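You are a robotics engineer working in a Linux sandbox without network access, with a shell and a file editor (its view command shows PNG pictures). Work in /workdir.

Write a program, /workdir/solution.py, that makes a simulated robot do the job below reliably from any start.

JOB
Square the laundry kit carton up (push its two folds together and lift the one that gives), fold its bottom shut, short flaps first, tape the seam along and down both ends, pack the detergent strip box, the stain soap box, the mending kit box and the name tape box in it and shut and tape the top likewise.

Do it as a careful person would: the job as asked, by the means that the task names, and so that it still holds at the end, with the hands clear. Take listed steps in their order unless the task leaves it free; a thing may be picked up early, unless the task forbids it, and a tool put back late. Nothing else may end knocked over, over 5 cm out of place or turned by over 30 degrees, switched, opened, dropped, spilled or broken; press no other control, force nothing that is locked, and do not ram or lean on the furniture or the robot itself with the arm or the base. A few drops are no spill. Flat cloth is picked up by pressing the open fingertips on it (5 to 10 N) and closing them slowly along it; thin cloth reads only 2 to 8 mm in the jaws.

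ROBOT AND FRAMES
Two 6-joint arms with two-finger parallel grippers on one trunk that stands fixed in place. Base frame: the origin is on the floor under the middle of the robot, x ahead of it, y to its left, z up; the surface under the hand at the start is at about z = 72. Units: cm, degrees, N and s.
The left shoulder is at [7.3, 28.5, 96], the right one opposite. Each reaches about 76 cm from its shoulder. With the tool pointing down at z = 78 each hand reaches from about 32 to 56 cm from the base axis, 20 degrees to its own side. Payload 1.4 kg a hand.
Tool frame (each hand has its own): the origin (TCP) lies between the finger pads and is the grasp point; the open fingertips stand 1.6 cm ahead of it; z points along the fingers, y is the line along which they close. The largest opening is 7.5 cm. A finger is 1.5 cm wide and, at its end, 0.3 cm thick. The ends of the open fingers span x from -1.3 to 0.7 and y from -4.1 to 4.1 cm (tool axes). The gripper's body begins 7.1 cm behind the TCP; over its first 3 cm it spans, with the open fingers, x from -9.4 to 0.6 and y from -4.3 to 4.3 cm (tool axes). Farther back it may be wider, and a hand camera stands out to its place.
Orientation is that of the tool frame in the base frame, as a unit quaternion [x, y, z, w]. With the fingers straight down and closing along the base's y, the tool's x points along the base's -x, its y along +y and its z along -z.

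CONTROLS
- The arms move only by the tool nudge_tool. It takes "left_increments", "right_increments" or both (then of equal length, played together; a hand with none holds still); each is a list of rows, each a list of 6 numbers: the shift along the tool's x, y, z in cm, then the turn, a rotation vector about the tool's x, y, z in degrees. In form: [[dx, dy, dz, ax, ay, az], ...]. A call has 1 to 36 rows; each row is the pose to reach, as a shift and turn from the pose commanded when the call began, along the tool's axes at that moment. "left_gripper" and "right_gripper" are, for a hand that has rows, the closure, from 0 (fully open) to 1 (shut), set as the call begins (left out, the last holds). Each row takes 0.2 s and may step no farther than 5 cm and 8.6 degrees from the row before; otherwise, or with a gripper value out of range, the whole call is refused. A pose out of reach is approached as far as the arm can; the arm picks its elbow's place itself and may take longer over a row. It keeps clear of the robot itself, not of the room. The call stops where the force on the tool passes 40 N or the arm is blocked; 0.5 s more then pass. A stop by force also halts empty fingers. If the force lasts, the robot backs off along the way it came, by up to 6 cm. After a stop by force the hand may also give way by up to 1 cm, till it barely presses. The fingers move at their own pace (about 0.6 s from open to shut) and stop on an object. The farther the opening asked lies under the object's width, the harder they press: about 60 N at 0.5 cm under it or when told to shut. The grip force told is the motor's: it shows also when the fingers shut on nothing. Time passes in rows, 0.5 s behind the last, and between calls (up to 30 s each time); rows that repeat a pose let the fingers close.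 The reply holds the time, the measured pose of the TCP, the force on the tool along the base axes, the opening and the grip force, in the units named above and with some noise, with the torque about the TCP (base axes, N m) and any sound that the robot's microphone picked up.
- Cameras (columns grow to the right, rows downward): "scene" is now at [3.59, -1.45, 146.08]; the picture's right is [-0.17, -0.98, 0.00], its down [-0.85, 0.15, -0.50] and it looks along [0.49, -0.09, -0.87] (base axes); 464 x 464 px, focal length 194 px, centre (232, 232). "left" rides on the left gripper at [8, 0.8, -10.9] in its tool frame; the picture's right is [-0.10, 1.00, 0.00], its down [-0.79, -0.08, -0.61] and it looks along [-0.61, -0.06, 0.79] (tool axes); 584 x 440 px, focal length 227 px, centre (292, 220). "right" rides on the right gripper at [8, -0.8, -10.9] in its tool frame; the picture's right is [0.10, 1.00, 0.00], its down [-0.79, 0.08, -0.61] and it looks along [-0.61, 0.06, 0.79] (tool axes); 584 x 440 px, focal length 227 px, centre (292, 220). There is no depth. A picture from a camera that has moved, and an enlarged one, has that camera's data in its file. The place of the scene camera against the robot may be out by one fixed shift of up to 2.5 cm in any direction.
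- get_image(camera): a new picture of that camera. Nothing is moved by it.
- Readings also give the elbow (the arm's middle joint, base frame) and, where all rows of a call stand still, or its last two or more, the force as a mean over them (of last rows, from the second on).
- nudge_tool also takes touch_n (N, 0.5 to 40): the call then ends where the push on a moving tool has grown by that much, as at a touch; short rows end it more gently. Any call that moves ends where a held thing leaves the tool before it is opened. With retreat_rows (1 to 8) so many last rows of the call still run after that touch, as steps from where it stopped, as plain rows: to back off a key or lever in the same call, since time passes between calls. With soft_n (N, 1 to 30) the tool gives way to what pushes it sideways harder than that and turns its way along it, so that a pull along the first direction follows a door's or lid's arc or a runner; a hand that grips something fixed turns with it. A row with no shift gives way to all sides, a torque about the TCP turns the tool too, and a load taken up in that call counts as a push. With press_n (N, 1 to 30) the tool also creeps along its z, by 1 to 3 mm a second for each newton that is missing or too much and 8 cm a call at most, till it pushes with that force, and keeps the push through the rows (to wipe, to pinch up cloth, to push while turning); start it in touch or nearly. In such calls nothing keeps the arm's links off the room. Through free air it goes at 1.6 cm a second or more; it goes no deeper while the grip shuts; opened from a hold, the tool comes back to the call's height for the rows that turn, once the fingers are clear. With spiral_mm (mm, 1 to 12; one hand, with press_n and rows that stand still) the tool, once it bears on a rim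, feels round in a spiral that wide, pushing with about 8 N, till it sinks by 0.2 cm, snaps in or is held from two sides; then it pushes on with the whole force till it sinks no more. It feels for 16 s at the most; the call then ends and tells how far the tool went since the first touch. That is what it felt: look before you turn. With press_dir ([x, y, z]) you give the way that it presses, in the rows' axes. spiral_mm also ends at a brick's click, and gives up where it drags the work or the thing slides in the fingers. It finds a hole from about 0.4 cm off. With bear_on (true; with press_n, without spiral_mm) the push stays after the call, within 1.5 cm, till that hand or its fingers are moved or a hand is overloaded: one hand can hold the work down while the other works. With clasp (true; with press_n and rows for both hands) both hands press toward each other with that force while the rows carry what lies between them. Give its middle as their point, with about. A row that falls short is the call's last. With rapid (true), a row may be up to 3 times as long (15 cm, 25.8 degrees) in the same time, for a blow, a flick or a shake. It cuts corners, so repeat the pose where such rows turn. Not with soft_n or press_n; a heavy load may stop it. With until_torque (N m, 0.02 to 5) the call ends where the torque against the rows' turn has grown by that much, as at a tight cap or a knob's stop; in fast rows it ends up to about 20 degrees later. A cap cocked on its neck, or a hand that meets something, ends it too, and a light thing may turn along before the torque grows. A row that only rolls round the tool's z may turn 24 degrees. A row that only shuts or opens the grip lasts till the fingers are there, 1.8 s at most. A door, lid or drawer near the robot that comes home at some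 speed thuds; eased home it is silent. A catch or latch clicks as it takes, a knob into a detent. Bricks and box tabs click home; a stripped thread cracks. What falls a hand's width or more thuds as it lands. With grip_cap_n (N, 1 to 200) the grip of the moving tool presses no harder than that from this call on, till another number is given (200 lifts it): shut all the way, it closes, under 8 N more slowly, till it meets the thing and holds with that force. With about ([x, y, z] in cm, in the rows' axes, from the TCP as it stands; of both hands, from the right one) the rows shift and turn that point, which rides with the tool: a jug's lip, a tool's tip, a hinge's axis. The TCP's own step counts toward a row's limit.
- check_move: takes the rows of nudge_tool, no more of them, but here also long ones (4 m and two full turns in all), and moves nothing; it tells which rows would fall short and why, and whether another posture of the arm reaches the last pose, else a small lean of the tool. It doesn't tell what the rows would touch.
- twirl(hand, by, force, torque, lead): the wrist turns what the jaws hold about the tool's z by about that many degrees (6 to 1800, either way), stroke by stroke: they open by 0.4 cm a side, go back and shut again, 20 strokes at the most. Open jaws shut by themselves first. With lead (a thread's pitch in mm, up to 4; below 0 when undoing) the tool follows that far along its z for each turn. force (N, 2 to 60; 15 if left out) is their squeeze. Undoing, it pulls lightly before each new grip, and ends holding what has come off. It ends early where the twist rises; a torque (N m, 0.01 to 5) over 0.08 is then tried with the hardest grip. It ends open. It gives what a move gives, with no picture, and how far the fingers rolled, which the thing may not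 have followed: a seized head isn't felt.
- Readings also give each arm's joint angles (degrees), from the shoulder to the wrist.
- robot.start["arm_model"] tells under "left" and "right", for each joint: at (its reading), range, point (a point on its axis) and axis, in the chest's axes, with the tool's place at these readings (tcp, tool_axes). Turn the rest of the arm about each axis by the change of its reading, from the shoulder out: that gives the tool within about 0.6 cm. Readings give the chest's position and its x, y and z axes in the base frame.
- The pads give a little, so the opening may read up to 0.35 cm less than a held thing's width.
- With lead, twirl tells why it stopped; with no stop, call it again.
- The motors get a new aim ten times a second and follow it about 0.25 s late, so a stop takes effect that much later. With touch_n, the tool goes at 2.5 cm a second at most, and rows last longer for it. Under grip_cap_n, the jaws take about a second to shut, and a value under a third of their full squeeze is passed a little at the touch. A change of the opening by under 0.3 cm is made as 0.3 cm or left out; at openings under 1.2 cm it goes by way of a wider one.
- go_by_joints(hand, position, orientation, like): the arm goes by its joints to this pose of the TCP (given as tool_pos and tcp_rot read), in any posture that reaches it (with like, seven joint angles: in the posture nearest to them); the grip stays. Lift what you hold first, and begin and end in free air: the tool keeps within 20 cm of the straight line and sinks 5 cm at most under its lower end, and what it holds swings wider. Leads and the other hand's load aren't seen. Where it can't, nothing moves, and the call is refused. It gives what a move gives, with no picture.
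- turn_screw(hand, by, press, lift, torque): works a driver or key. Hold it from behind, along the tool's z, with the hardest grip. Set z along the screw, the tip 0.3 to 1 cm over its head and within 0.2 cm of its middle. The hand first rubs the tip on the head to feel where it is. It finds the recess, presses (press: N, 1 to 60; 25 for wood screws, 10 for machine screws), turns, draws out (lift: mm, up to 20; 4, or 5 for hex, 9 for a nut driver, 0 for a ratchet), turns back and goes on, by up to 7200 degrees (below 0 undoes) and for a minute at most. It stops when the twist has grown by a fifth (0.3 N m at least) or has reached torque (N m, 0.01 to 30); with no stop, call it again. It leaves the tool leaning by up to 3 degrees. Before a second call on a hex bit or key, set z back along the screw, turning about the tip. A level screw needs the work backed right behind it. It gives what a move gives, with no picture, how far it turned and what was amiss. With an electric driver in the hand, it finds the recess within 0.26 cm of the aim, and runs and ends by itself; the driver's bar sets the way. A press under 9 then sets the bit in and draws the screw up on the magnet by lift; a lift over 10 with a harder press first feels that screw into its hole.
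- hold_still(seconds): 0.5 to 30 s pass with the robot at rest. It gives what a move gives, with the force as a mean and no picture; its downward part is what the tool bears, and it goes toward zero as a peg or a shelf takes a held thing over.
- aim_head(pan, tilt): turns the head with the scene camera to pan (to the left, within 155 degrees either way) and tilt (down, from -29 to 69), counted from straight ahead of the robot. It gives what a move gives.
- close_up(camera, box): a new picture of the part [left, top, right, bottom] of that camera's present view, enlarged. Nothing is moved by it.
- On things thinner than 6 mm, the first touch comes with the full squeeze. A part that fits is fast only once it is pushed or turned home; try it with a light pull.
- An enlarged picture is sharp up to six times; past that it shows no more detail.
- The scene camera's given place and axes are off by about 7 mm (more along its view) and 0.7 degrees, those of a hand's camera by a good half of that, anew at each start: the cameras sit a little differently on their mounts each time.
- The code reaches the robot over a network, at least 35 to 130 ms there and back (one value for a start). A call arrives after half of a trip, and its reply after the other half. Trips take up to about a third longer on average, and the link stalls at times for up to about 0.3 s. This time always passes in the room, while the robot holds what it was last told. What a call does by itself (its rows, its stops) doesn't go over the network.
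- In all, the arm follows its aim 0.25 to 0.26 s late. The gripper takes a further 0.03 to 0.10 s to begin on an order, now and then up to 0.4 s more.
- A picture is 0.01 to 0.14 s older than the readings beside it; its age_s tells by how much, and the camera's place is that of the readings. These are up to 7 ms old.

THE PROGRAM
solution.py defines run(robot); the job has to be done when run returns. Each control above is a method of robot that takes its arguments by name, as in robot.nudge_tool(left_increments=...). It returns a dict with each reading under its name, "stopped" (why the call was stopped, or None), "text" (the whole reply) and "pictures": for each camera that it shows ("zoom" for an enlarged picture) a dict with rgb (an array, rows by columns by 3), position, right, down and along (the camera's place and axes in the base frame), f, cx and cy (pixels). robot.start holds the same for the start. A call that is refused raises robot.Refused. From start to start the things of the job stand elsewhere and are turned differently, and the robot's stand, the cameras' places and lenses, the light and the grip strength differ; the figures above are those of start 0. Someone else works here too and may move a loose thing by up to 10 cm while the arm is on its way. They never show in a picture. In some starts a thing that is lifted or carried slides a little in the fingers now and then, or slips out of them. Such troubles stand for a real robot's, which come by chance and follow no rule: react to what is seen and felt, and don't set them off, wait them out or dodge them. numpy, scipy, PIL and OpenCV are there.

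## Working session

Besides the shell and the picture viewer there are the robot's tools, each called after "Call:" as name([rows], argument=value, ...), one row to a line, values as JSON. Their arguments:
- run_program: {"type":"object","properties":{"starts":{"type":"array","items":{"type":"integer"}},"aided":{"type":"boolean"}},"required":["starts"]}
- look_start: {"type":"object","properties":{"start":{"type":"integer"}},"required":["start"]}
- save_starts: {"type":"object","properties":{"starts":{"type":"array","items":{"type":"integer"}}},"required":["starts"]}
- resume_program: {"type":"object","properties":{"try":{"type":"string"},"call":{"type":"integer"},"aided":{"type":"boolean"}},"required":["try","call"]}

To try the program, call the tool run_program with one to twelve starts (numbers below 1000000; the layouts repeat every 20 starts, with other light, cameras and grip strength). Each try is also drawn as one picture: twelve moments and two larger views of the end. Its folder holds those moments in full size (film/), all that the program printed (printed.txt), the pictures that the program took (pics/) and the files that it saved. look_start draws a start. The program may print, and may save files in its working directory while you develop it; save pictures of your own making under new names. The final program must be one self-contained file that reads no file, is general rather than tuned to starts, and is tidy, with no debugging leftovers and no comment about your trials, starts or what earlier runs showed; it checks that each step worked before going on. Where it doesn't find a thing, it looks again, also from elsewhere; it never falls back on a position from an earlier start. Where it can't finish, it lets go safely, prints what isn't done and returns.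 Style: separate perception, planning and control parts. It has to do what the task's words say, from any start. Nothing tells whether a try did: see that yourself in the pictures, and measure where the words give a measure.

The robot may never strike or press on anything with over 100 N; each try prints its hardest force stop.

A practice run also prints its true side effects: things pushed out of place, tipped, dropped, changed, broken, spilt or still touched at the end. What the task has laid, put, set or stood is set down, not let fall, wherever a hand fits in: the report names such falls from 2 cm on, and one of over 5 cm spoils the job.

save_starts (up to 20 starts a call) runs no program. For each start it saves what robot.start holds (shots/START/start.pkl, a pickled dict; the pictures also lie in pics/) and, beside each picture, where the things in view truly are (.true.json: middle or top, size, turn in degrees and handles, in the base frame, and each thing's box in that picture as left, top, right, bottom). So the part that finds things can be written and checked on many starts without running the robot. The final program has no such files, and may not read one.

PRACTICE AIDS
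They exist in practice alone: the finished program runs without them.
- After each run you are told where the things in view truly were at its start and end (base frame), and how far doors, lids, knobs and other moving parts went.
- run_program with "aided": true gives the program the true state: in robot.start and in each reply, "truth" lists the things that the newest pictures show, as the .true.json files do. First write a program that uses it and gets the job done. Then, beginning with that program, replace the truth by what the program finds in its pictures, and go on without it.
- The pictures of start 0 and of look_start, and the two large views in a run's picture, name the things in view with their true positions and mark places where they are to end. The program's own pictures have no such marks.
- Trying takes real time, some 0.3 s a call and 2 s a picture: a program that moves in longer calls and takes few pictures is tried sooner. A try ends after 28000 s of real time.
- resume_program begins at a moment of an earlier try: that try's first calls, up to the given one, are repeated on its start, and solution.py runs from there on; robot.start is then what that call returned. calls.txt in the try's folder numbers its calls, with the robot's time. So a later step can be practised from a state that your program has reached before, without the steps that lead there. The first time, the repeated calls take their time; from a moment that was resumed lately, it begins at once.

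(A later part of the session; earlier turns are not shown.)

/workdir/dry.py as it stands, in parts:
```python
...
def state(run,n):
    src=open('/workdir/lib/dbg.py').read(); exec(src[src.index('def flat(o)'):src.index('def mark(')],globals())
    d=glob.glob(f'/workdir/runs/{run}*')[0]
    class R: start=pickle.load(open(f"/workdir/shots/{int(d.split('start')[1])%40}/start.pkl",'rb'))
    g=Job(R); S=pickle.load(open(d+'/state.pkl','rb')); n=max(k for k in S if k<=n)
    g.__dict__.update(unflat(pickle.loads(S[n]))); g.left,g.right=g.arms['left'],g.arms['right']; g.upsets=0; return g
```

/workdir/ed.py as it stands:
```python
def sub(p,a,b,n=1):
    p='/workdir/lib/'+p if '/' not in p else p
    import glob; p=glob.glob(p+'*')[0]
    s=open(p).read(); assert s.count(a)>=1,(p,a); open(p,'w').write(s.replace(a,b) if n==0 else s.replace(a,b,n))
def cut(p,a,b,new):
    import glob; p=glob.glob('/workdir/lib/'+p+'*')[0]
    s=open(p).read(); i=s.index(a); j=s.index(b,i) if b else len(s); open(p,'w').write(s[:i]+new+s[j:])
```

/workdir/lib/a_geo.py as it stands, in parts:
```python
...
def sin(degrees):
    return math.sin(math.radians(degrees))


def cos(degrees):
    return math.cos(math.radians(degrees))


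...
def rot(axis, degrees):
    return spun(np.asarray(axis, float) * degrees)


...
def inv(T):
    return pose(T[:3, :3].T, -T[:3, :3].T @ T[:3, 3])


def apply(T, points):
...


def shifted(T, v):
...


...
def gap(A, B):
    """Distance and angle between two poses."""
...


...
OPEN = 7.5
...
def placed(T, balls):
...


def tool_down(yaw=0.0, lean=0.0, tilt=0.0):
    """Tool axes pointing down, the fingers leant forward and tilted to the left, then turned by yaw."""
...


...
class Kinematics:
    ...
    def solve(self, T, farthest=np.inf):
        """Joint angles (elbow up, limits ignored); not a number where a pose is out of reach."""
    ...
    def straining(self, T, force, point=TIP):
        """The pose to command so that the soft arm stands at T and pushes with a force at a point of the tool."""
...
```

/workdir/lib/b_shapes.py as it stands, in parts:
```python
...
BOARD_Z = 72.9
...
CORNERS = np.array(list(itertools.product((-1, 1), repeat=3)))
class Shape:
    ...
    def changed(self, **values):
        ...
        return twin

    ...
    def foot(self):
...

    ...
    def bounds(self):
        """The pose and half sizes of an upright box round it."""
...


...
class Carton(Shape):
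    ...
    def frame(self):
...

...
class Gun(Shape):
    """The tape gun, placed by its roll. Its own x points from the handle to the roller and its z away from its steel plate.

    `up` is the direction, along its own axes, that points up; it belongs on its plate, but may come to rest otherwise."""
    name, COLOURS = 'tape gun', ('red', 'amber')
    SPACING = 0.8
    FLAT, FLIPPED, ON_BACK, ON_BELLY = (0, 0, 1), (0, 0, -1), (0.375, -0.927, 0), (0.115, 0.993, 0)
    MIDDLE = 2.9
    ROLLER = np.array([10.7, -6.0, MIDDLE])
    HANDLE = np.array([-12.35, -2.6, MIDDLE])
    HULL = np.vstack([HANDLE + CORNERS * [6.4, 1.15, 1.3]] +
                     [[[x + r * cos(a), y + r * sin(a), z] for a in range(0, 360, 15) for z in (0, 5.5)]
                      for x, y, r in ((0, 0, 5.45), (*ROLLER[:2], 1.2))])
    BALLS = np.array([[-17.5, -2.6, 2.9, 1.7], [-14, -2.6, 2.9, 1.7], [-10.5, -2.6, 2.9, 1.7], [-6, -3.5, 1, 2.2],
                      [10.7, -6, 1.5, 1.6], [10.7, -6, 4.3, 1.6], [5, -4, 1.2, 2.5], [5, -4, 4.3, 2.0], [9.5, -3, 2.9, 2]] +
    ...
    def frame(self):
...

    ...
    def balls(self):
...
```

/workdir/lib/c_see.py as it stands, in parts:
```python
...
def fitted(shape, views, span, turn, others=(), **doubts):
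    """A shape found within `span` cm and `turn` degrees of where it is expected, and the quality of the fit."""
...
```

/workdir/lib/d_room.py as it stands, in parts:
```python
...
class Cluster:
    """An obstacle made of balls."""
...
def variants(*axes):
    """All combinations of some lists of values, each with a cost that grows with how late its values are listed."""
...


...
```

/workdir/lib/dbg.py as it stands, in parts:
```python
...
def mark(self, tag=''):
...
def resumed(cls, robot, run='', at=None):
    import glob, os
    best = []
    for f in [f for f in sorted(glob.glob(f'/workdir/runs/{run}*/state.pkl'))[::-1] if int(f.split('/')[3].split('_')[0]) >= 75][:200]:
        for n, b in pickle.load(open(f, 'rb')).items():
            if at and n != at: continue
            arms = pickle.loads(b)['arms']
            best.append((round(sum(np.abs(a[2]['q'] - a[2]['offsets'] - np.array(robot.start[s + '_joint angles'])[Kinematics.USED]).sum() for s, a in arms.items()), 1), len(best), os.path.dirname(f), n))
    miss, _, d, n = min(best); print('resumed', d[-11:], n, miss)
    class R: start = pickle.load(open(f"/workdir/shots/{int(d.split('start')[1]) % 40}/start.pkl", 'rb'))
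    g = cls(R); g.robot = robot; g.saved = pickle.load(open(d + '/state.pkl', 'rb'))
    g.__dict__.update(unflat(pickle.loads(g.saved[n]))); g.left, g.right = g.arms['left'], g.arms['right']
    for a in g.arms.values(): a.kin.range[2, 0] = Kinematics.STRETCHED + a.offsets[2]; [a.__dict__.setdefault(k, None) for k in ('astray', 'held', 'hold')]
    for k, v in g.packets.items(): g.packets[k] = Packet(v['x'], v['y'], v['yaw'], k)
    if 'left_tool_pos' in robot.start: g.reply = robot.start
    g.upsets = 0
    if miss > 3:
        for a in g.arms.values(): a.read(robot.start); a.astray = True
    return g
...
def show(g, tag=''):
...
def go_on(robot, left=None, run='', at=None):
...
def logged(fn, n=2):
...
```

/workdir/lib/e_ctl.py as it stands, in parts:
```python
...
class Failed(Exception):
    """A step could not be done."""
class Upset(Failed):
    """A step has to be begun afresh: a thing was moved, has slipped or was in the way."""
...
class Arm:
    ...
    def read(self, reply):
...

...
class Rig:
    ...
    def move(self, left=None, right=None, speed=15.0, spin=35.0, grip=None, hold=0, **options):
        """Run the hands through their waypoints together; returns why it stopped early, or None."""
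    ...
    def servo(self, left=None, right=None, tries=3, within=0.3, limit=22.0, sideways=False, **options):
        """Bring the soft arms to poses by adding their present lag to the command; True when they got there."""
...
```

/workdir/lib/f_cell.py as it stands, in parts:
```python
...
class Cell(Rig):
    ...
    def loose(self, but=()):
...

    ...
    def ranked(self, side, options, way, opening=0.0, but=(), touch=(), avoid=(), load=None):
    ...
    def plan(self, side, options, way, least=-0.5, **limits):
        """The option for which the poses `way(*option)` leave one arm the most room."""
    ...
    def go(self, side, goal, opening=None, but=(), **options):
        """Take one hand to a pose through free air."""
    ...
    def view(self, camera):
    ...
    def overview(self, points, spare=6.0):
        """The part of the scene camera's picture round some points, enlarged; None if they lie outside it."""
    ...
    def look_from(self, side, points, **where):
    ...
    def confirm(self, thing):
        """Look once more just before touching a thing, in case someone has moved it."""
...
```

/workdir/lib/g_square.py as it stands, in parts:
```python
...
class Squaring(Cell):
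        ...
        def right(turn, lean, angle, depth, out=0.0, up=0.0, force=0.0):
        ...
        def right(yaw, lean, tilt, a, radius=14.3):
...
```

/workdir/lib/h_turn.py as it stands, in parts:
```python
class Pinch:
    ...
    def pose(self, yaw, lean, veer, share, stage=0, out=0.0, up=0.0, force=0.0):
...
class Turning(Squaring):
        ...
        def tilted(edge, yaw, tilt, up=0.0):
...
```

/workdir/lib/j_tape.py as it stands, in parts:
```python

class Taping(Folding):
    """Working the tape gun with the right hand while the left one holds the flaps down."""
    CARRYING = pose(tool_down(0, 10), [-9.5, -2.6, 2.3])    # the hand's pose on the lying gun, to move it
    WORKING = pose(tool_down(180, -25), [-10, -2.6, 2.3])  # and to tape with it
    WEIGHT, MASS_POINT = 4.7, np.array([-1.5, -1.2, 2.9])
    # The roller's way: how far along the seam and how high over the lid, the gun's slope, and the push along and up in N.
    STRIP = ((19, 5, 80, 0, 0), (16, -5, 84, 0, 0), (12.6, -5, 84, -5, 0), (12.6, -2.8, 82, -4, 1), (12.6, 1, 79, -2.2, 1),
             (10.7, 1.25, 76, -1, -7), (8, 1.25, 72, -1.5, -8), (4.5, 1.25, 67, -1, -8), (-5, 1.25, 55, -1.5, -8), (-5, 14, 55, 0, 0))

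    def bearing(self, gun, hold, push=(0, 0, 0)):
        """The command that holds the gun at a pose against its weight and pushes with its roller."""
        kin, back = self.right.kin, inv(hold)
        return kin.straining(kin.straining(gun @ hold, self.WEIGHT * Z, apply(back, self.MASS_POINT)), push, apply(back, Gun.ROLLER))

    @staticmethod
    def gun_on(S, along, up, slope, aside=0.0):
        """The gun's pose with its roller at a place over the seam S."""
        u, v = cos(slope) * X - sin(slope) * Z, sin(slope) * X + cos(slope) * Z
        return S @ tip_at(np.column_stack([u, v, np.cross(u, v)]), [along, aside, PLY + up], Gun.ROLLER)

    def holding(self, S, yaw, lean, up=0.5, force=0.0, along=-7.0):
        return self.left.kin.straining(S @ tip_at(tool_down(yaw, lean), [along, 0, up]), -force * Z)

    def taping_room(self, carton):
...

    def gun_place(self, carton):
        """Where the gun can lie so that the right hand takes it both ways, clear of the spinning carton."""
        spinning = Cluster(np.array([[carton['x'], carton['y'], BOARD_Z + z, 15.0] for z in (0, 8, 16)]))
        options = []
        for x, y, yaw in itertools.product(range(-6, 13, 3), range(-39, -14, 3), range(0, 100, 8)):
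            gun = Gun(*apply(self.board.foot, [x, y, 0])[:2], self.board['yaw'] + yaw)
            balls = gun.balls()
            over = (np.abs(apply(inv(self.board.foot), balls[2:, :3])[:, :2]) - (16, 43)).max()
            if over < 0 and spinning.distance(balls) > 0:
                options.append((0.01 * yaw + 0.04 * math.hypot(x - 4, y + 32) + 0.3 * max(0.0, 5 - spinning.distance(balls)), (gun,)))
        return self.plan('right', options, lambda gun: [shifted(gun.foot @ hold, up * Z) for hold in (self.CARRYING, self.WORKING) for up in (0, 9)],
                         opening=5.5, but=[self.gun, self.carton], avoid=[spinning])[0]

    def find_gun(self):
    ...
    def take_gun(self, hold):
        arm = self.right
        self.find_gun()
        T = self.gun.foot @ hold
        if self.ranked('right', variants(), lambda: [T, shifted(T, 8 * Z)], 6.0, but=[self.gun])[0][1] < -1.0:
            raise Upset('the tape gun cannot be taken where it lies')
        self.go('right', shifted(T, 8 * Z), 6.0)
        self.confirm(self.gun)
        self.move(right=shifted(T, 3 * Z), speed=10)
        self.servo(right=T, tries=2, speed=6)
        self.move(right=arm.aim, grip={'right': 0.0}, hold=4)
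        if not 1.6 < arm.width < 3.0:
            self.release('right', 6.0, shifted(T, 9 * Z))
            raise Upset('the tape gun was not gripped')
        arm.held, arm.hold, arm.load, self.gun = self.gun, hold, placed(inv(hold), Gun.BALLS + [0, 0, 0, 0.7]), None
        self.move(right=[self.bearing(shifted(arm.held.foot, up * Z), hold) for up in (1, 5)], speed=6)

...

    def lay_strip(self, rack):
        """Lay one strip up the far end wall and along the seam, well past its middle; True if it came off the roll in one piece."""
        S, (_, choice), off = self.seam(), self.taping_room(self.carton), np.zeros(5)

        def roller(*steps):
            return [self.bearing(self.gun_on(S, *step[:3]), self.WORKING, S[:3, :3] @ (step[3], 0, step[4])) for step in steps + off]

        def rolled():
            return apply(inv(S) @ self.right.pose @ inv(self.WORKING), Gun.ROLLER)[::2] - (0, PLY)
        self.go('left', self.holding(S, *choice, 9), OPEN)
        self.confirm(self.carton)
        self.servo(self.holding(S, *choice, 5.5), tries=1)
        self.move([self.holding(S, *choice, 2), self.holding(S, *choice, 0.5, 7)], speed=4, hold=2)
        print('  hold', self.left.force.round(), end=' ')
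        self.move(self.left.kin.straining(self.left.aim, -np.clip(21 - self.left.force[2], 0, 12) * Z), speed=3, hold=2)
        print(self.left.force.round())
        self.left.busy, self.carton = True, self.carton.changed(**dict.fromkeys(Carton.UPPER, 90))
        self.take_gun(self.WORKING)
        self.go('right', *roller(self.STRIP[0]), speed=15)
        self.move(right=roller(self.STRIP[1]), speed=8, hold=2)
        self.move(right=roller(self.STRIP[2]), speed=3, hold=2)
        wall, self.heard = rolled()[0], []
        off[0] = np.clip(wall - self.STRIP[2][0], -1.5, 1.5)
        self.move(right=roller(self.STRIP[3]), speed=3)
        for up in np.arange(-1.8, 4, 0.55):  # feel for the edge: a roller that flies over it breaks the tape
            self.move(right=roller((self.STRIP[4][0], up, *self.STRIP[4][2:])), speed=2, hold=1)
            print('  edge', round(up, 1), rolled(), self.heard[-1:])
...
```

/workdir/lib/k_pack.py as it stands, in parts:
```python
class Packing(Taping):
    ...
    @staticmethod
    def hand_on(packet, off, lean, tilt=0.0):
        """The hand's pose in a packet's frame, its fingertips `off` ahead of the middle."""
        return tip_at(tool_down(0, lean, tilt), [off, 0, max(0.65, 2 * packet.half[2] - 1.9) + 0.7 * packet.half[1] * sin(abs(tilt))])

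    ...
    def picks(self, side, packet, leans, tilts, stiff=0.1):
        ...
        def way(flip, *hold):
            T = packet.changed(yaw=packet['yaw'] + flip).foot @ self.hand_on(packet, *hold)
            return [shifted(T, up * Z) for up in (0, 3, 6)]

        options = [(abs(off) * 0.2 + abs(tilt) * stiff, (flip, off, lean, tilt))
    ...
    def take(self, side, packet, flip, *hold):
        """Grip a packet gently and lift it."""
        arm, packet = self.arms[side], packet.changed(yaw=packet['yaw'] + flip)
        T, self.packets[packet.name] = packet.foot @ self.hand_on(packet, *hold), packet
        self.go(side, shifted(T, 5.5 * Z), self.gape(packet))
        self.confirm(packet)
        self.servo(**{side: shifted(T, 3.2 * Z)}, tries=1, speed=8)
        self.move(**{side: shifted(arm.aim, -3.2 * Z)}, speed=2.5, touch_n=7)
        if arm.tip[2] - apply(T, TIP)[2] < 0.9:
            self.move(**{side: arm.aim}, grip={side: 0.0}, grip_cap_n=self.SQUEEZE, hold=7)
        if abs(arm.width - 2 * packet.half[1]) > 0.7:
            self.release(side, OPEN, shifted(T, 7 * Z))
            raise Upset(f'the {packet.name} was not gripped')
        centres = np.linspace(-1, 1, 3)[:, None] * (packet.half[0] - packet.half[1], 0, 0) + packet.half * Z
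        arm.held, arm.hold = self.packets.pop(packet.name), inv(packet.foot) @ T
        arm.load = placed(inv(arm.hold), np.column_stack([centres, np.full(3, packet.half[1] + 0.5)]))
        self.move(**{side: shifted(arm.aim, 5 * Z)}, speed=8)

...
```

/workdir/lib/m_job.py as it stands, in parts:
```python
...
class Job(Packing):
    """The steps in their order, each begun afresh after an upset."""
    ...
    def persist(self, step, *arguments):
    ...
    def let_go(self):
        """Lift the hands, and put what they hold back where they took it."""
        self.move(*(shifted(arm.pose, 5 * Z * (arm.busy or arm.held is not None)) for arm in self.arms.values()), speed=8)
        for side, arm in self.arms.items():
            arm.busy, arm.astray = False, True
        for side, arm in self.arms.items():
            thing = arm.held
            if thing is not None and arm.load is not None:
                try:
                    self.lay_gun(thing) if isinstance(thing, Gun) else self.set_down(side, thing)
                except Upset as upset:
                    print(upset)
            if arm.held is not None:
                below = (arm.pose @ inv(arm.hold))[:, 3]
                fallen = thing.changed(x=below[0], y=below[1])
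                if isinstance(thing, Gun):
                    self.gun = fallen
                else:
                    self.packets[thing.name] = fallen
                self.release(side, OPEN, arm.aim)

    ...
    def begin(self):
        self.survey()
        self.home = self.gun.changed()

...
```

View /workdir/v/m.png

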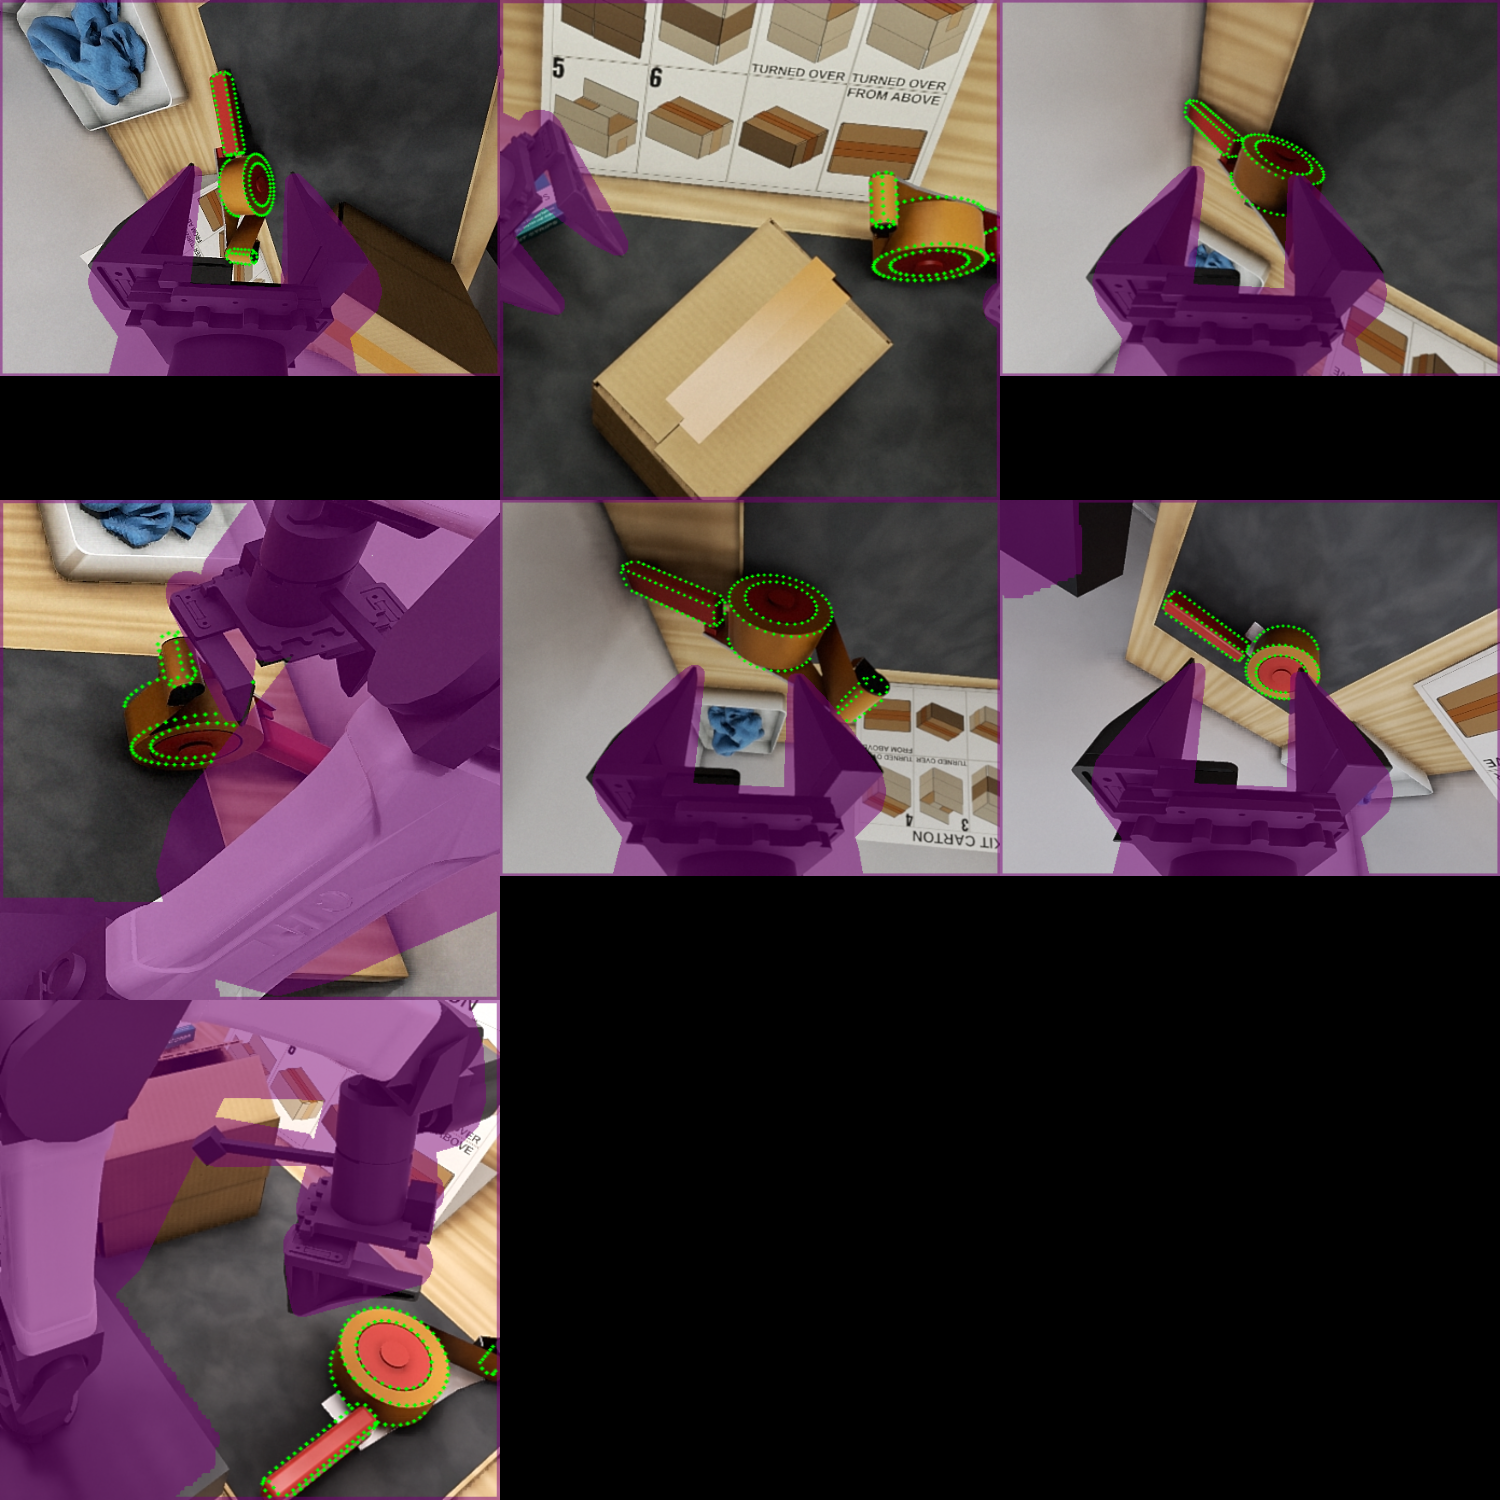

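```bash
cd /workdir && cat > t.py <<'EOF'
from ed import *
s=open('lib/j_tape.py').read()
a=s.index('    def gun_place(self, carton):'); b=s.index('    def lay_strip(self, rack):')
s=s[:a]+'''    def gun_place(self, carton):
        """Where the gun can lie so that the right hand takes it both ways, clear of the spinning carton."""
        spinning = Cluster(np.array([[carton['x'], carton['y'], BOARD_Z + z, 15.0] for z in (0, 8, 16)]))
        options = [(0.01 * (gun['yaw'] - self.board['yaw']) + 0.04 * math.dist(apply(inv(self.board.foot), gun.foot[:3, 3]), (4, -32, 0))
                    + 0.3 * max(0.0, 5 - spinning.distance(gun.balls())), (gun,))
                   for gun in self.gun_spots(range(0, 100, 8)) if spinning.distance(gun.balls()) > 0]

        def way(gun):
            return [shifted(gun.frame @ hold, up * Z) for hold in (self.hold_on(gun, 0, 10), self.WORKING) for up in (0, 9)]

        return self.plan('right', options, way, opening=5.5, but=[self.gun, self.carton], avoid=[spinning])[0]

'''+s[b:]
s=s.replace('''class Taping(Folding):
    """Working the tape gun with the right hand while the left one holds the flaps down."""
    CARRYING = pose(tool_down(0, 10), [-9.5, -2.6, 2.3])    # the hand's pose on the lying gun, to move it
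    WORKING = pose(tool_down(180, -25), [-10, -2.6, 2.3])  # and to tape with it
    WEIGHT, MASS_POINT = 4.7, np.array([-1.5, -1.2, 2.9])
''','''class Handling(Folding):
    """Finding the tape gun and moving it about with the right hand; a hold is the hand's pose along the gun's own axes."""
    WEIGHT, MASS_POINT = 4.7, np.array([-1.5, -1.2, 2.9])

    @staticmethod
    def hold_on(gun, flip, lean, along=-9.5):
        """A hold on the handle from above."""
        return inv(gun.frame) @ pose(tool_down(gun['yaw'] + flip, lean), apply(gun.frame, (along, *Gun.HANDLE[1:])) - 0.6 * Z)

    def bearing(self, gun, hold, push=(0, 0, 0)):
        """The command that holds the gun at a pose against its weight and pushes with its roller."""
        kin, back = self.right.kin, inv(hold)
        return kin.straining(kin.straining(gun @ hold, self.WEIGHT * Z, apply(back, self.MASS_POINT)), push, apply(back, Gun.ROLLER))

    def gun_spots(self, yaws, up=Gun.FLAT):
        """Places for the gun on the right part of the board."""
        spots = [Gun(*apply(self.board.foot, [x, y, 0])[:2], self.board['yaw'] + yaw, up)
                 for x, y, yaw in itertools.product(range(-6, 13, 3), range(-39, -14, 3), yaws)]
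        return [gun for gun in spots if (np.abs(apply(inv(self.board.foot), gun.balls()[2:, :3])[:, :2]) < (16, 43)).all()]

    def find_gun(self):
        """Find the gun near where it was last known, however it has come to rest."""
        others, views = self.loose([self.gun]), []
        for attempt in range(5):
            last, (T, half) = self.gun, self.gun.bounds()
            points = apply(T, CORNERS * (half + np.array([2, 3, 0]) * (1 + 2 * attempt)))
            taken = [view.posture for view in views if view.camera == 'right']
            fresh = self.look_from('right', points, unlike=taken, near=22 + 3 * attempt, far=38 + 4 * attempt), self.overview(points, 12)
            views = views[-2:] + [view for view in fresh if view is not None]
            fits = [fitted(last, views, 12, 30, others)]
            if fits[0][1] < 0.7:
                fits += [fitted(Gun(last['x'], last['y'], 0, up), views, 20 + 6 * attempt, 180, others) for up in Gun.STANCES]
            found, rating = max(fits, key=lambda fit: fit[1])
            if rating > 0.42:
                self.gun = found
            if rating > 0.7 - 0.06 * attempt:
                return
        raise Failed('the tape gun is not found')

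    def take_gun(self, hold):
        arm, T = self.right, self.gun.frame @ hold
        self.go('right', shifted(T, 8 * Z), 6.0)
        self.confirm(self.gun)
        self.move(right=shifted(T, 3 * Z), speed=10)
        self.servo(right=T, tries=2, speed=6)
        self.move(right=arm.aim, grip={'right': 0.0}, hold=4)
        if not 1.6 < arm.width < 3.2:
            self.release('right', 6.0, shifted(T, 9 * Z))
            raise Upset('the tape gun was not gripped')
        arm.held, arm.hold, arm.load, self.gun = self.gun, hold, placed(inv(hold), Gun.BALLS + [0, 0, 0, 0.7]), None
        self.move(right=[self.bearing(shifted(arm.held.frame, up * Z), hold) for up in (1, 5)], speed=6)

    def release(self, side, opening, way):
        arm = self.arms[side]
        arm.held, arm.load = None, None
        self.move(**{side: arm.aim}, grip={side: opening}, grip_cap_n=200, hold=3)
        self.move(**{side: way}, speed=10)

    def lay_gun(self, gun):
        """Set the gun down; one that is set down on a slant settles in the stance that it leans to."""
        hold, T = self.right.hold, gun.frame
        self.go('right', self.bearing(shifted(T, 6 * Z), hold), speed=15)
        self.move(right=self.bearing(shifted(T, 2.5 * Z), hold), speed=8)
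        self.servo(right=shifted(T @ hold, 1.5 * Z), tries=1, speed=6)
        self.move(right=[self.bearing(T, hold), T @ hold], speed=2, hold=1, touch_n=16)
        self.gun = Gun(gun['x'], gun['y'], gun['yaw'], max(Gun.STANCES, key=lambda up: np.dot(up, gun.up)))
        out = self.right.aim @ pose(p=-4.5 * Z)
        self.release('right', 5.6, [out, shifted(out, 5 * Z)])

    def plan_move(self, goals):
        """The room left, the best hold on the gun where it lies, and the best of some goals (cost, gun) for that hold."""
        gun, plans = self.gun, []
        options = variants((0, 180), (10, 25, -5, -20, 40, -35), (-9.5, -12))
        picks = self.ranked('right', options, lambda *c: [shifted(gun.frame @ self.hold_on(gun, *c), up * Z) for up in (0, 8)],
                            6.0, but=[gun], avoid=[Cluster(gun.balls()[4:] - [0, 0, 0, 2.5])])
        for merit, left, choice, _ in picks[:8]:
            hold = self.hold_on(gun, *choice)
            put = self.ranked('right', [(cost, (goal, goal.frame)) for cost, goal in goals], lambda _, T: [T @ hold, shifted(T @ hold, 6 * Z)],
                              5.0, but=[gun], load=placed(inv(hold), Gun.BALLS))[0]
            plans.append((min(merit, put[0]) + 0.3 * (merit + put[0]), min(left, put[1]), hold, put[2][0]))
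        return max(plans, key=lambda plan: plan[0])[1:]

    def plan_righting(self):
        """A move that rolls the gun about its length, toward lying on its plate."""
        toward, rolls = (Gun.ON_BACK, (82, 76)) if self.gun.up == Gun.FLIPPED else (Gun.FLAT, (66, 56, 48))
        return self.plan_move([(0.5 * i, spot) for i, roll in enumerate(rolls) for spot in
                               self.gun_spots(range(0, 360, 30), np.multiply(self.gun.up, cos(roll)) + np.multiply(toward, sin(roll)))])

    def move_gun(self, goal):
        """Bring the gun to a place, and see that it lies there on its plate."""
        for moves in range(7):
            distance, angle = gap(self.gun.frame, goal.frame)
            if distance < 2.8 and angle < 12:
                return
            if not moves:
                self.find_gun()
            left, hold, place = self.plan_move([(0.0, goal)]) if self.gun.up == Gun.FLAT else self.plan_righting()
            if left < -0.5 and self.gun.up == Gun.FLAT:
                spots = self.gun_spots(range(0, 360, 30))
                left, hold, place = self.plan_move([(np.dot(gap(spot.foot, goal.foot), (0.05, 0.02)), spot) for spot in spots])
            print('  gun', self.gun.up, np.round(list(self.gun.values.values())), round(left, 1), np.round(list(place.values.values())), np.round(place.up, 2))
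            if left < -2.0:
                raise Failed('the tape gun cannot be taken where it lies')
            self.take_gun(hold)
            self.lay_gun(place)
            self.find_gun()
        raise Failed('the tape gun does not get to its place')


class Taping(Handling):
    """Working the tape gun with the right hand while the left one holds the flaps down."""
    WORKING = pose(tool_down(180, -25), [-10, -2.6, 2.3])  # the hold to tape with
''')
a=s.index('    def bearing(self, gun, hold',s.index('class Taping')); b=s.index('    @staticmethod\n    def gun_on')
s=s[:a]+s[b:]
s=s.replace('''        self.take_gun(self.WORKING)
''','''        self.find_gun()
        distance, angle = gap(self.gun.frame, rack.frame)
        if distance > 4.5 or angle > 20:
            raise Upset('the tape gun has been moved')
        self.take_gun(self.WORKING)
''')
open('lib/j_tape.py','w').write(s)
sub('b_',"    FLAT, FLIPPED, ON_BACK, ON_BELLY = (0","    STANCES = FLAT, FLIPPED, ON_BACK, ON_BELLY = (0")
sub('m_',"""                fallen = thing.changed(x=below[0], y=below[1])
                if isinstance(thing, Gun):
                    self.gun = fallen
                else:
                    self.packets[thing.name] = fallen
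""","""                if isinstance(thing, Gun):
                    self.gun = Gun(*below[:2], thing['yaw'], Gun.ON_BACK)
                else:
                    self.packets[thing.name] = thing.changed(x=below[0], y=below[1])
""")
sub('m_',"self.home = self.gun.changed()","self.home = self.gun.changed()")
# packets: come and go along the tilted hand
sub('k_','''    @staticmethod
    def gape(packet):''','''    @classmethod
    def hand_over(cls, packet, hold, up):
        """The hand's pose on its way down to a packet, which is as slanted as the hand is tilted."""
        return packet.foot @ shifted(cls.hand_on(packet, *hold), rot(X, hold[2]) @ Z * up)

    @staticmethod
    def gape(packet):''')
sub('k_',"def hand_on(packet, off, lean, tilt=0.0):","def hand_on(packet, off, lean, tilt=0.0):")
sub('k_','''            T = packet.changed(yaw=packet['yaw'] + flip).foot @ self.hand_on(packet, *hold)
            return [shifted(T, up * Z) for up in (0, 3, 6)]
''','''            return [self.hand_over(packet.changed(yaw=packet['yaw'] + flip), hold, up) for up in (0, 3, 6)]
''')
sub('k_','''        T, self.packets[packet.name] = packet.foot @ self.hand_on(packet, *hold), packet
        self.go(side, shifted(T, 5.5 * Z), self.gape(packet))
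        self.confirm(packet)
        self.servo(**{side: shifted(T, 3.2 * Z)}, tries=1, speed=8)
        self.move(**{side: shifted(arm.aim, -3.2 * Z)}, speed=2.5, touch_n=7)
''','''        T, self.packets[packet.name] = self.hand_over(packet, hold, 0), packet
        up = self.hand_over(packet, hold, 1)[:3, 3] - T[:3, 3]
        self.go(side, shifted(T, 5.5 * up), self.gape(packet))
        self.confirm(packet)
        self.servo(**{side: shifted(T, 3.2 * up)}, tries=1, speed=8)
        self.move(**{side: shifted(arm.aim, -3.2 * up)}, speed=2.5, touch_n=7)
''')
sub('k_',"self.release(side, OPEN, shifted(T, 7 * Z))","self.release(side, OPEN, shifted(T, 7 * up))")
sub('k_',"self.move(**{side: shifted(arm.aim, 5 * Z)}, speed=8)","self.move(**{side: shifted(arm.aim, 5 * up)}, speed=8)")
sub('dbg',"    for k, v in g.packets.items(): g.packets[k]","    for o in (g.gun, g.home):\n        if o is not None: o.__dict__.setdefault('up', Gun.FLAT)\n    for k, v in g.packets.items(): g.packets[k]")
EOF
python3 t.py; sed -i 's/g.upsets=0; return g/g.upsets=0; [o.__dict__.setdefault("up",Gun.FLAT) for o in (g.gun,g.home) if o is not None]; return g/' dry.py; python3 t3.py | tail -6; cat > t1.py <<'EOF'
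exec(open('/workdir/dry.py').read())
for run,n,guns in (('120_start25',263,[(57,-34,97,Gun.ON_BACK),(57,-34,97,Gun.FLIPPED),(45,-45,-60,Gun.ON_BELLY),(45,-45,200,Gun.FLAT),(58,-40,-100,Gun.FLAT)]),('120_start33',271,[(38,-57,83,Gun.ON_BACK),(38,-57,83,Gun.FLIPPED),(38,-47,0,Gun.FLIPPED),(38,-47,180,Gun.ON_BACK),(38,-47,0,Gun.FLAT)])):
    g=state(run,n); rack=g.gun_place(g.carton); print(rack.values)
    for a in guns:
        g.gun=Gun(*a); t=time.time()
        left,hold,place=g.plan_move([(0.,rack)]) if a[3]==Gun.FLAT else g.plan_righting()
        print(a,round(left,1),hold[:3,3].round(1),(g.gun.frame@hold)[:3,2].round(2),np.round(list(place.values.values())),np.round(place.up,2),g.right.kin.solve(place.frame@hold).round(),f'{time.time()-t:.1f}s')
EOF
python3 t1.py
```

```text
[1.3 2.4] (0, 0, -12, -22) [ 28.  31. 135.  39.  86. -54.]
[1.2 2.3] (0, 0, -6, -22) [ 24.  27. 138.  36.  83. -57.]
[1.2 2.6] (0, 1.3, -6, -22) [ 27.  28. 136.  37.  82. -55.]
[1.2 2.5] (0, 1.3, -12, -22) [ 30.  32. 133.  40.  85. -52.]
[1.1 2.2] (0, 0, 0, -22) [ 20.  24. 141.  34.  79. -61.]
[1.  2.4] (0, 1.3, 0, -22) [ 23.  25. 139.  34.  78. -58.]
{'x': np.float64(45.59291025045614), 'y': np.float64(-48.14914949369475), 'yaw': np.float64(34.989854362098036)}
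(57, -34, 97, (0.375, -0.927, 0)) -0.6 [-9.7 -2.   2.9] [ 0.04 -0.34 -0.94] [ 43. -54. 213.] [ 0.25 -0.62  0.74] [-32.  43. 129. -42.  77.  96.] 0.9s
(57, -34, 97, (0, 0, -1)) 2.4 [-9.5 -2.6  3.5] [ 0.01 -0.09 -1.  ] [ 55. -51. 273.] [ 0.36 -0.9  -0.24] [-25.  57. 122. -72.  64.  61.] 0.6s
(45, -45, -60, (0.115, 0.993, 0)) 1.2 [-9.6 -3.2  2.9] [ 0.09 -0.15 -0.98] [ 46. -48.   3.] [0.06 0.56 0.83] [-12.  42. 129. -21. 141. -30.] 0.8s
(45, -45, 200, (0, 0, 1)) 2.1 [-9.5 -2.6  2.3] [ 0.16  0.06 -0.98] [ 46. -48.  35.] [0 0 1] [-40.  47.  92.  44. 100. 106.] 0.0s
(58, -40, -100, (0, 0, 1)) 0.8 [-9.5 -2.6  2.3] [ 0.02  0.09 -1.  ] [ 46. -48.  35.] [0 0 1] [-30.  53.  83.  47.  95. -65.] 0.0s
{'x': np.float64(36.39537736829754), 'y': np.float64(-50.49048394345466), 'yaw': np.float64(13.231614486967622)}
(38, -57, 83, (0.375, -0.927, 0)) 0.0 [-9.7 -2.   2.9] [-0.05 -0.42 -0.91] [ 30. -56. 147.] [ 0.21 -0.52  0.83] [-25.  45. 123. -36. 131. -43.] 0.9s
(38, -57, 83, (0, 0, -1)) 1.1 [-9.5 -2.6  3.5] [-0.05 -0.42 -0.91] [ 28. -47. 177.] [ 0.36 -0.9  -0.24] [ -4.  49. 136. -47. 150. -60.] 0.6s
(38, -47, 0, (0, 0, -1)) 2.1 [-9.5 -2.6  3.5] [-0.09  0.   -1.  ] [ 43. -45. 297.] [ 0.36 -0.9  -0.24] [-37.  51. 147. -75.  30.  40.] 0.5s
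(38, -47, 180, (0.375, -0.927, 0)) 0.5 [-9.7 -2.   2.9] [ 0.17 -0.   -0.98] [ 39. -54. 237.] [ 0.21 -0.52  0.83] [-22.  39. 153. -67.  73. -95.] 0.9s
(38, -47, 0, (0, 0, 1)) 3.5 [-12.   -2.6   2.3] [ 0.17  0.   -0.98] [ 36. -50.  13.] [0 0 1] [-51.  31. 121.  23.  81. -64.] 0.0s
```

```bash
cd /workdir && cat > t.py <<'EOF'
from ed import *
sub('j_',"def hold_on(gun, flip, lean, along=-9.5):","def hold_on(gun, flip, lean):")
sub('j_',"(along, *Gun.HANDLE[1:])","(-9.5, *Gun.HANDLE[1:])")
sub('j_',"(10, 25, -5, -20, 40, -35), (-9.5, -12))","(10, 25, -5, -20, 40, -35))")
sub('j_',"- [0, 0, 0, 2.5])])","- [0, 0, 0, 3])])")
sub('j_',"picks[:8]","picks[:6]")
EOF
python3 t.py; cat > lib/x3.py <<'EOF'
def run(robot):
    g=go_on(robot,None,'120')
    def work():
        fg=Job.find_gun
        def find_gun(self):
            fg(self); t=self.truth.get('red tape gun')
            print('  found',self.n,self.gun.up,np.round(list(self.gun.values.values())),t and (t['tilt'],t['yaw'],(apply(self.gun.frame,Gun.HANDLE)-t['handles'][0]).round(1)),self.heard); self.heard=[]
        Job.find_gun=find_gun
        def roll(toward,rolls):
            left,hold,place=g.plan_move([(0.5 * i, spot) for i, roll in enumerate(rolls) for spot in g.gun_spots(range(0, 360, 30), np.multiply(g.gun.up, cos(roll)) + np.multiply(toward, sin(roll)))])
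            print('test roll',round(left,1),place.values); g.take_gun(hold); g.lay_gun(place); g.find_gun()
        rack=g.gun_place(g.carton)
        try:
            g.persist(g.move_gun,rack)
            if g.carton['y']>-13:
                roll(Gun.ON_BACK,(82,76)); roll(Gun.FLIPPED,(66,56,48)); g.mark(); g.persist(g.move_gun,rack)
            else:
                roll(Gun.ON_BELLY,(82,76)); g.mark(); g.persist(g.move_gun,rack)
        except Failed as e: print(e)
        g.show('end'); g.mark()
    logged(work, 1)
EOF
./mkj x3
```

```text
(no output)
```

Call:
resume_program(try="120_start33", call=271, aided=true)

```text
start 33: the program ran to its end; ended at 692 s after 93 calls; force stops 0; side effects: none; picture: runs/122_start33/film.png
truly, at the start (base frame, cm): laundry kit carton middle [34.1, -8.1, 73.1], turned -91.0 degrees; detergent strip box middle [50.5, 15.6, 74.3], turned 104.0 degrees; laundry kit carton inside top [29.7, -8.0, 80.7], turned -91.0 degrees; stain soap box middle [33.7, 25.9, 74.4], turned -167.0 degrees; mending kit box middle [30.7, 14.5, 74.0], turned -88.0 degrees; name tape box middle [23.3, 16.7, 74.1], turned -94.0 degrees; black work board middle [34.9, -16.6, 72.4], turned -91.0 degrees; laundry kit carton back wall middle [33.8, -23.1, 74.0], turned to 178.0 degrees (shut 90.0, open 0.0); laundry kit carton left wall middle [34.2, -4.6, 73.7], turned to 2.0 degrees (shut 90.0, open 0.0); laundry kit carton front top flap middle [43.0, -8.3, 73.1], turned to 0.0 degrees (shut 90.0, open 0.0); laundry kit carton back top flap middle [42.7, -23.3, 74.0], turned to 0.0 degrees (shut 90.0, open 0.0); laundry kit carton left top flap middle [42.7, -4.8, 73.7], turned to 0.0 degrees (shut 90.0, open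 0.0); laundry kit carton front bottom flap middle [25.3, -7.9, 73.1], turned to 0.0 degrees (shut 90.0, open 0.0); laundry kit carton back bottom flap middle [24.9, -22.9, 74.0], turned to 0.0 degrees (shut 90.0, open 0.0); laundry kit carton left bottom flap middle [25.7, -4.4, 73.7], turned to 0.0 degrees (shut 90.0, open 0.0); carton leaflet middle [64.6, -16.3, 85.3], turned -90.0 degrees
truly, at the end (base frame, cm): laundry kit carton middle [40.7, -3.6, 85.5], turned 142.0 degrees; detergent strip box middle [50.5, 15.6, 74.3], turned 104.0 degrees; laundry kit carton inside top [36.0, -9.7, 90.0], turned 142.0 degrees; stain soap box middle [33.7, 25.9, 74.4], turned -167.0 degrees; mending kit box middle [30.7, 14.5, 74.0], turned -88.0 degrees; name tape box middle [23.3, 16.7, 74.1], turned -94.0 degrees; red tape gun middle [36.9, -59.8, 77.6], turned 77.0 degrees; laundry kit carton right bottom flap middle [30.2, -5.2, 89.5], turned to 100.8 degrees (shut 90.0, open 0.0); laundry kit carton right wall middle [27.2, -2.9, 85.5], turned to 90.7 degrees (shut 90.0, open 0.0); laundry kit carton front bottom flap middle [38.4, -6.6, 90.6], turned to 90.8 degrees (shut 90.0, open 0.0); laundry kit carton back bottom flap middle [33.8, -12.9, 90.6], turned to 90.8 degrees (shut 90.0, open 0.0); laundry kit carton right top flap middle [27.2, -2.9, 77.1], turned to -0.0 degrees (shut 90.0, open 0.0); laundry kit carton front top flap middle [40.7, -3.6, 76.7], turned to 0.8 degrees (shut 90.0, open 0.0); laundry kit carton back wall middle [31.5, -15.9, 85.5], turned to 89.3 degrees (shut 90.0, open 0.0); laundry kit carton back top flap middle [31.5, -15.9, 76.7], turned to 0.9 degrees (shut 90.0, open 0.0); black work board middle [34.9, -16.6, 72.4], turned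 -91.0 degrees
truly, parts that move: laundry kit carton back wall turns from 90 (shut) to 0 (open) degrees: 178 at the start, 87.8 to 178 on the way, 89.3 at the end; laundry kit carton left wall turns from 90 (shut) to 0 (open) degrees: 2 at the start, 2 to 92.2 on the way, 90.7 at the end; laundry kit carton front top flap turns from 90 (shut) to 0 (open) degrees: 0 at the start, 0 to 1.4 on the way, 0.8 at the end; laundry kit carton back top flap turns from 90 (shut) to 0 (open) degrees: 0 at the start, 0 to 1.2 on the way, 0.9 at the end; laundry kit carton left top flap turns from 90 (shut) to 0 (open) degrees: 0 at the start, 0 to 1.2 on the way, 1.2 at the end; laundry kit carton front bottom flap turns from 90 (shut) to 0 (open) degrees: 0 at the start, 0 to 90.9 on the way, 90.8 at the end; laundry kit carton back bottom flap turns from 90 (shut) to 0 (open) degrees: 0 at the start, 0 to 90.9 on the way, 90.8 at the end; laundry kit carton left bottom flap turns from 90 (shut) to 0 (open) degrees: 0 at the start, 0 to 100.2 on the way, 100.1 at the end
resumed 120_start33 271 2.9
#364 692s end 36,-10,86/-37 | 36,-11/-39 90,90,90,90,90
```

Call:
resume_program(try="120_start25", call=263, aided=true)

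```text
start 25: the program ran to its end; ended at 643 s after 88 calls; force stops 5, the hardest at 53 N; side effects: none; picture: runs/123_start25/film.png
truly, at the start (base frame, cm): laundry kit carton middle [39.3, -10.3, 73.1], turned -88.0 degrees; detergent strip box middle [53.3, 10.2, 74.3], turned -53.0 degrees; laundry kit carton inside top [34.9, -10.5, 80.7], turned -88.0 degrees; stain soap box middle [38.9, 24.1, 74.4], turned 49.0 degrees; mending kit box middle [34.5, 12.1, 74.0], turned -85.0 degrees; name tape box middle [27.0, 13.8, 74.1], turned -91.0 degrees; laundry kit carton left bottom flap middle [30.7, -7.1, 73.7], turned to 0.0 degrees (shut 90.0, open 0.0); laundry kit carton front bottom flap middle [30.5, -10.6, 73.1], turned to 0.0 degrees (shut 90.0, open 0.0); laundry kit carton left wall middle [39.2, -6.8, 73.7], turned to 2.0 degrees (shut 90.0, open 0.0); black work board middle [40.6, -18.8, 72.4], turned -88.0 degrees; laundry kit carton back bottom flap middle [31.0, -25.6, 74.0], turned to 0.0 degrees (shut 90.0, open 0.0); laundry kit carton left top flap middle [47.7, -6.5, 73.7], turned to 0.0 degrees (shut 90.0, open 0.0); laundry kit carton back wall middle [39.9, -25.3, 74.0], turned to 178.0 degrees (shut 90.0, open 0.0); laundry kit carton front top flap middle [48.2, -10.0, 73.1], turned to 0.0 degrees (shut 90.0, open 0.0); laundry kit carton back top flap middle [48.7, -25.0, 74.0], turned to 0.0 degrees (shut 90.0, open 0.0); carton leaflet middle [71.2, -12.8, 85.3], turned -88.0 degrees
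truly, at the end (base frame, cm): laundry kit carton middle [41.8, -9.0, 85.5], turned 142.0 degrees; detergent strip box middle [53.3, 10.2, 74.3], turned -53.0 degrees; laundry kit carton inside top [37.1, -15.0, 90.0], turned 142.0 degrees; stain soap box middle [38.9, 24.1, 74.4], turned 49.0 degrees; mending kit box middle [34.5, 12.0, 74.0], turned -85.0 degrees; name tape box middle [27.0, 13.8, 74.1], turned -91.0 degrees; red tape gun middle [57.1, -38.5, 77.8], turned 102.0 degrees; laundry kit carton front bottom flap middle [39.5, -12.0, 90.6], turned to 90.5 degrees (shut 90.0, open 0.0); laundry kit carton right bottom flap middle [30.9, -10.4, 89.6], turned to 99.5 degrees (shut 90.0, open 0.0); laundry kit carton right wall middle [28.0, -7.9, 85.5], turned to 87.4 degrees (shut 90.0, open 0.0); laundry kit carton back bottom flap middle [34.2, -17.7, 90.6], turned to 90.5 degrees (shut 90.0, open 0.0); laundry kit carton left bottom flap middle [42.8, -19.3, 89.6], turned to 99.9 degrees (shut 90.0, open 0.0); laundry kit carton front top flap middle [41.8, -9.0, 76.7], turned to 1.0 degrees (shut 90.0, open 0.0); laundry kit carton right top flap middle [28.1, -7.9, 77.1], turned to 0.1 degrees (shut 90.0, open 0.0); laundry kit carton left wall middle [45.7, -21.7, 85.5], turned to 87.4 degrees (shut 90.0, open 0.0); laundry kit carton back wall middle [31.9, -20.7, 85.5], turned to 92.6 degrees (shut 90.0, open 0.0)
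truly, parts that move: laundry kit carton left bottom flap turns from 90 (shut) to 0 (open) degrees: 0 at the start, 0 to 164.7 on the way, 99.9 at the end; laundry kit carton front bottom flap turns from 90 (shut) to 0 (open) degrees: 0 at the start, -35.7 to 90.6 on the way, 90.5 at the end; laundry kit carton left wall turns from 90 (shut) to 0 (open) degrees: 2 at the start, 2 to 134.8 on the way, 87.4 at the end; laundry kit carton back bottom flap turns from 90 (shut) to 0 (open) degrees: 0 at the start, -41.3 to 90.6 on the way, 90.5 at the end; laundry kit carton left top flap turns from 90 (shut) to 0 (open) degrees: 0 at the start, 0 to 0.4 on the way, 0.4 at the end; laundry kit carton back wall turns from 90 (shut) to 0 (open) degrees: 178 at the start, 45.2 to 178 on the way, 92.6 at the end; laundry kit carton front top flap turns from 90 (shut) to 0 (open) degrees: 0 at the start, 0 to 3.6 on the way, 1 at the end; laundry kit carton back top flap turns from 90 (shut) to 0 (open) degrees: 0 at the start, -0.6 to 0.9 on the way, 0.4 at the end
resumed 120_start25 263 0.0
#351 642s end 37,-15,86/-39 | 37,-14/-37 90,90,90,90,90
```

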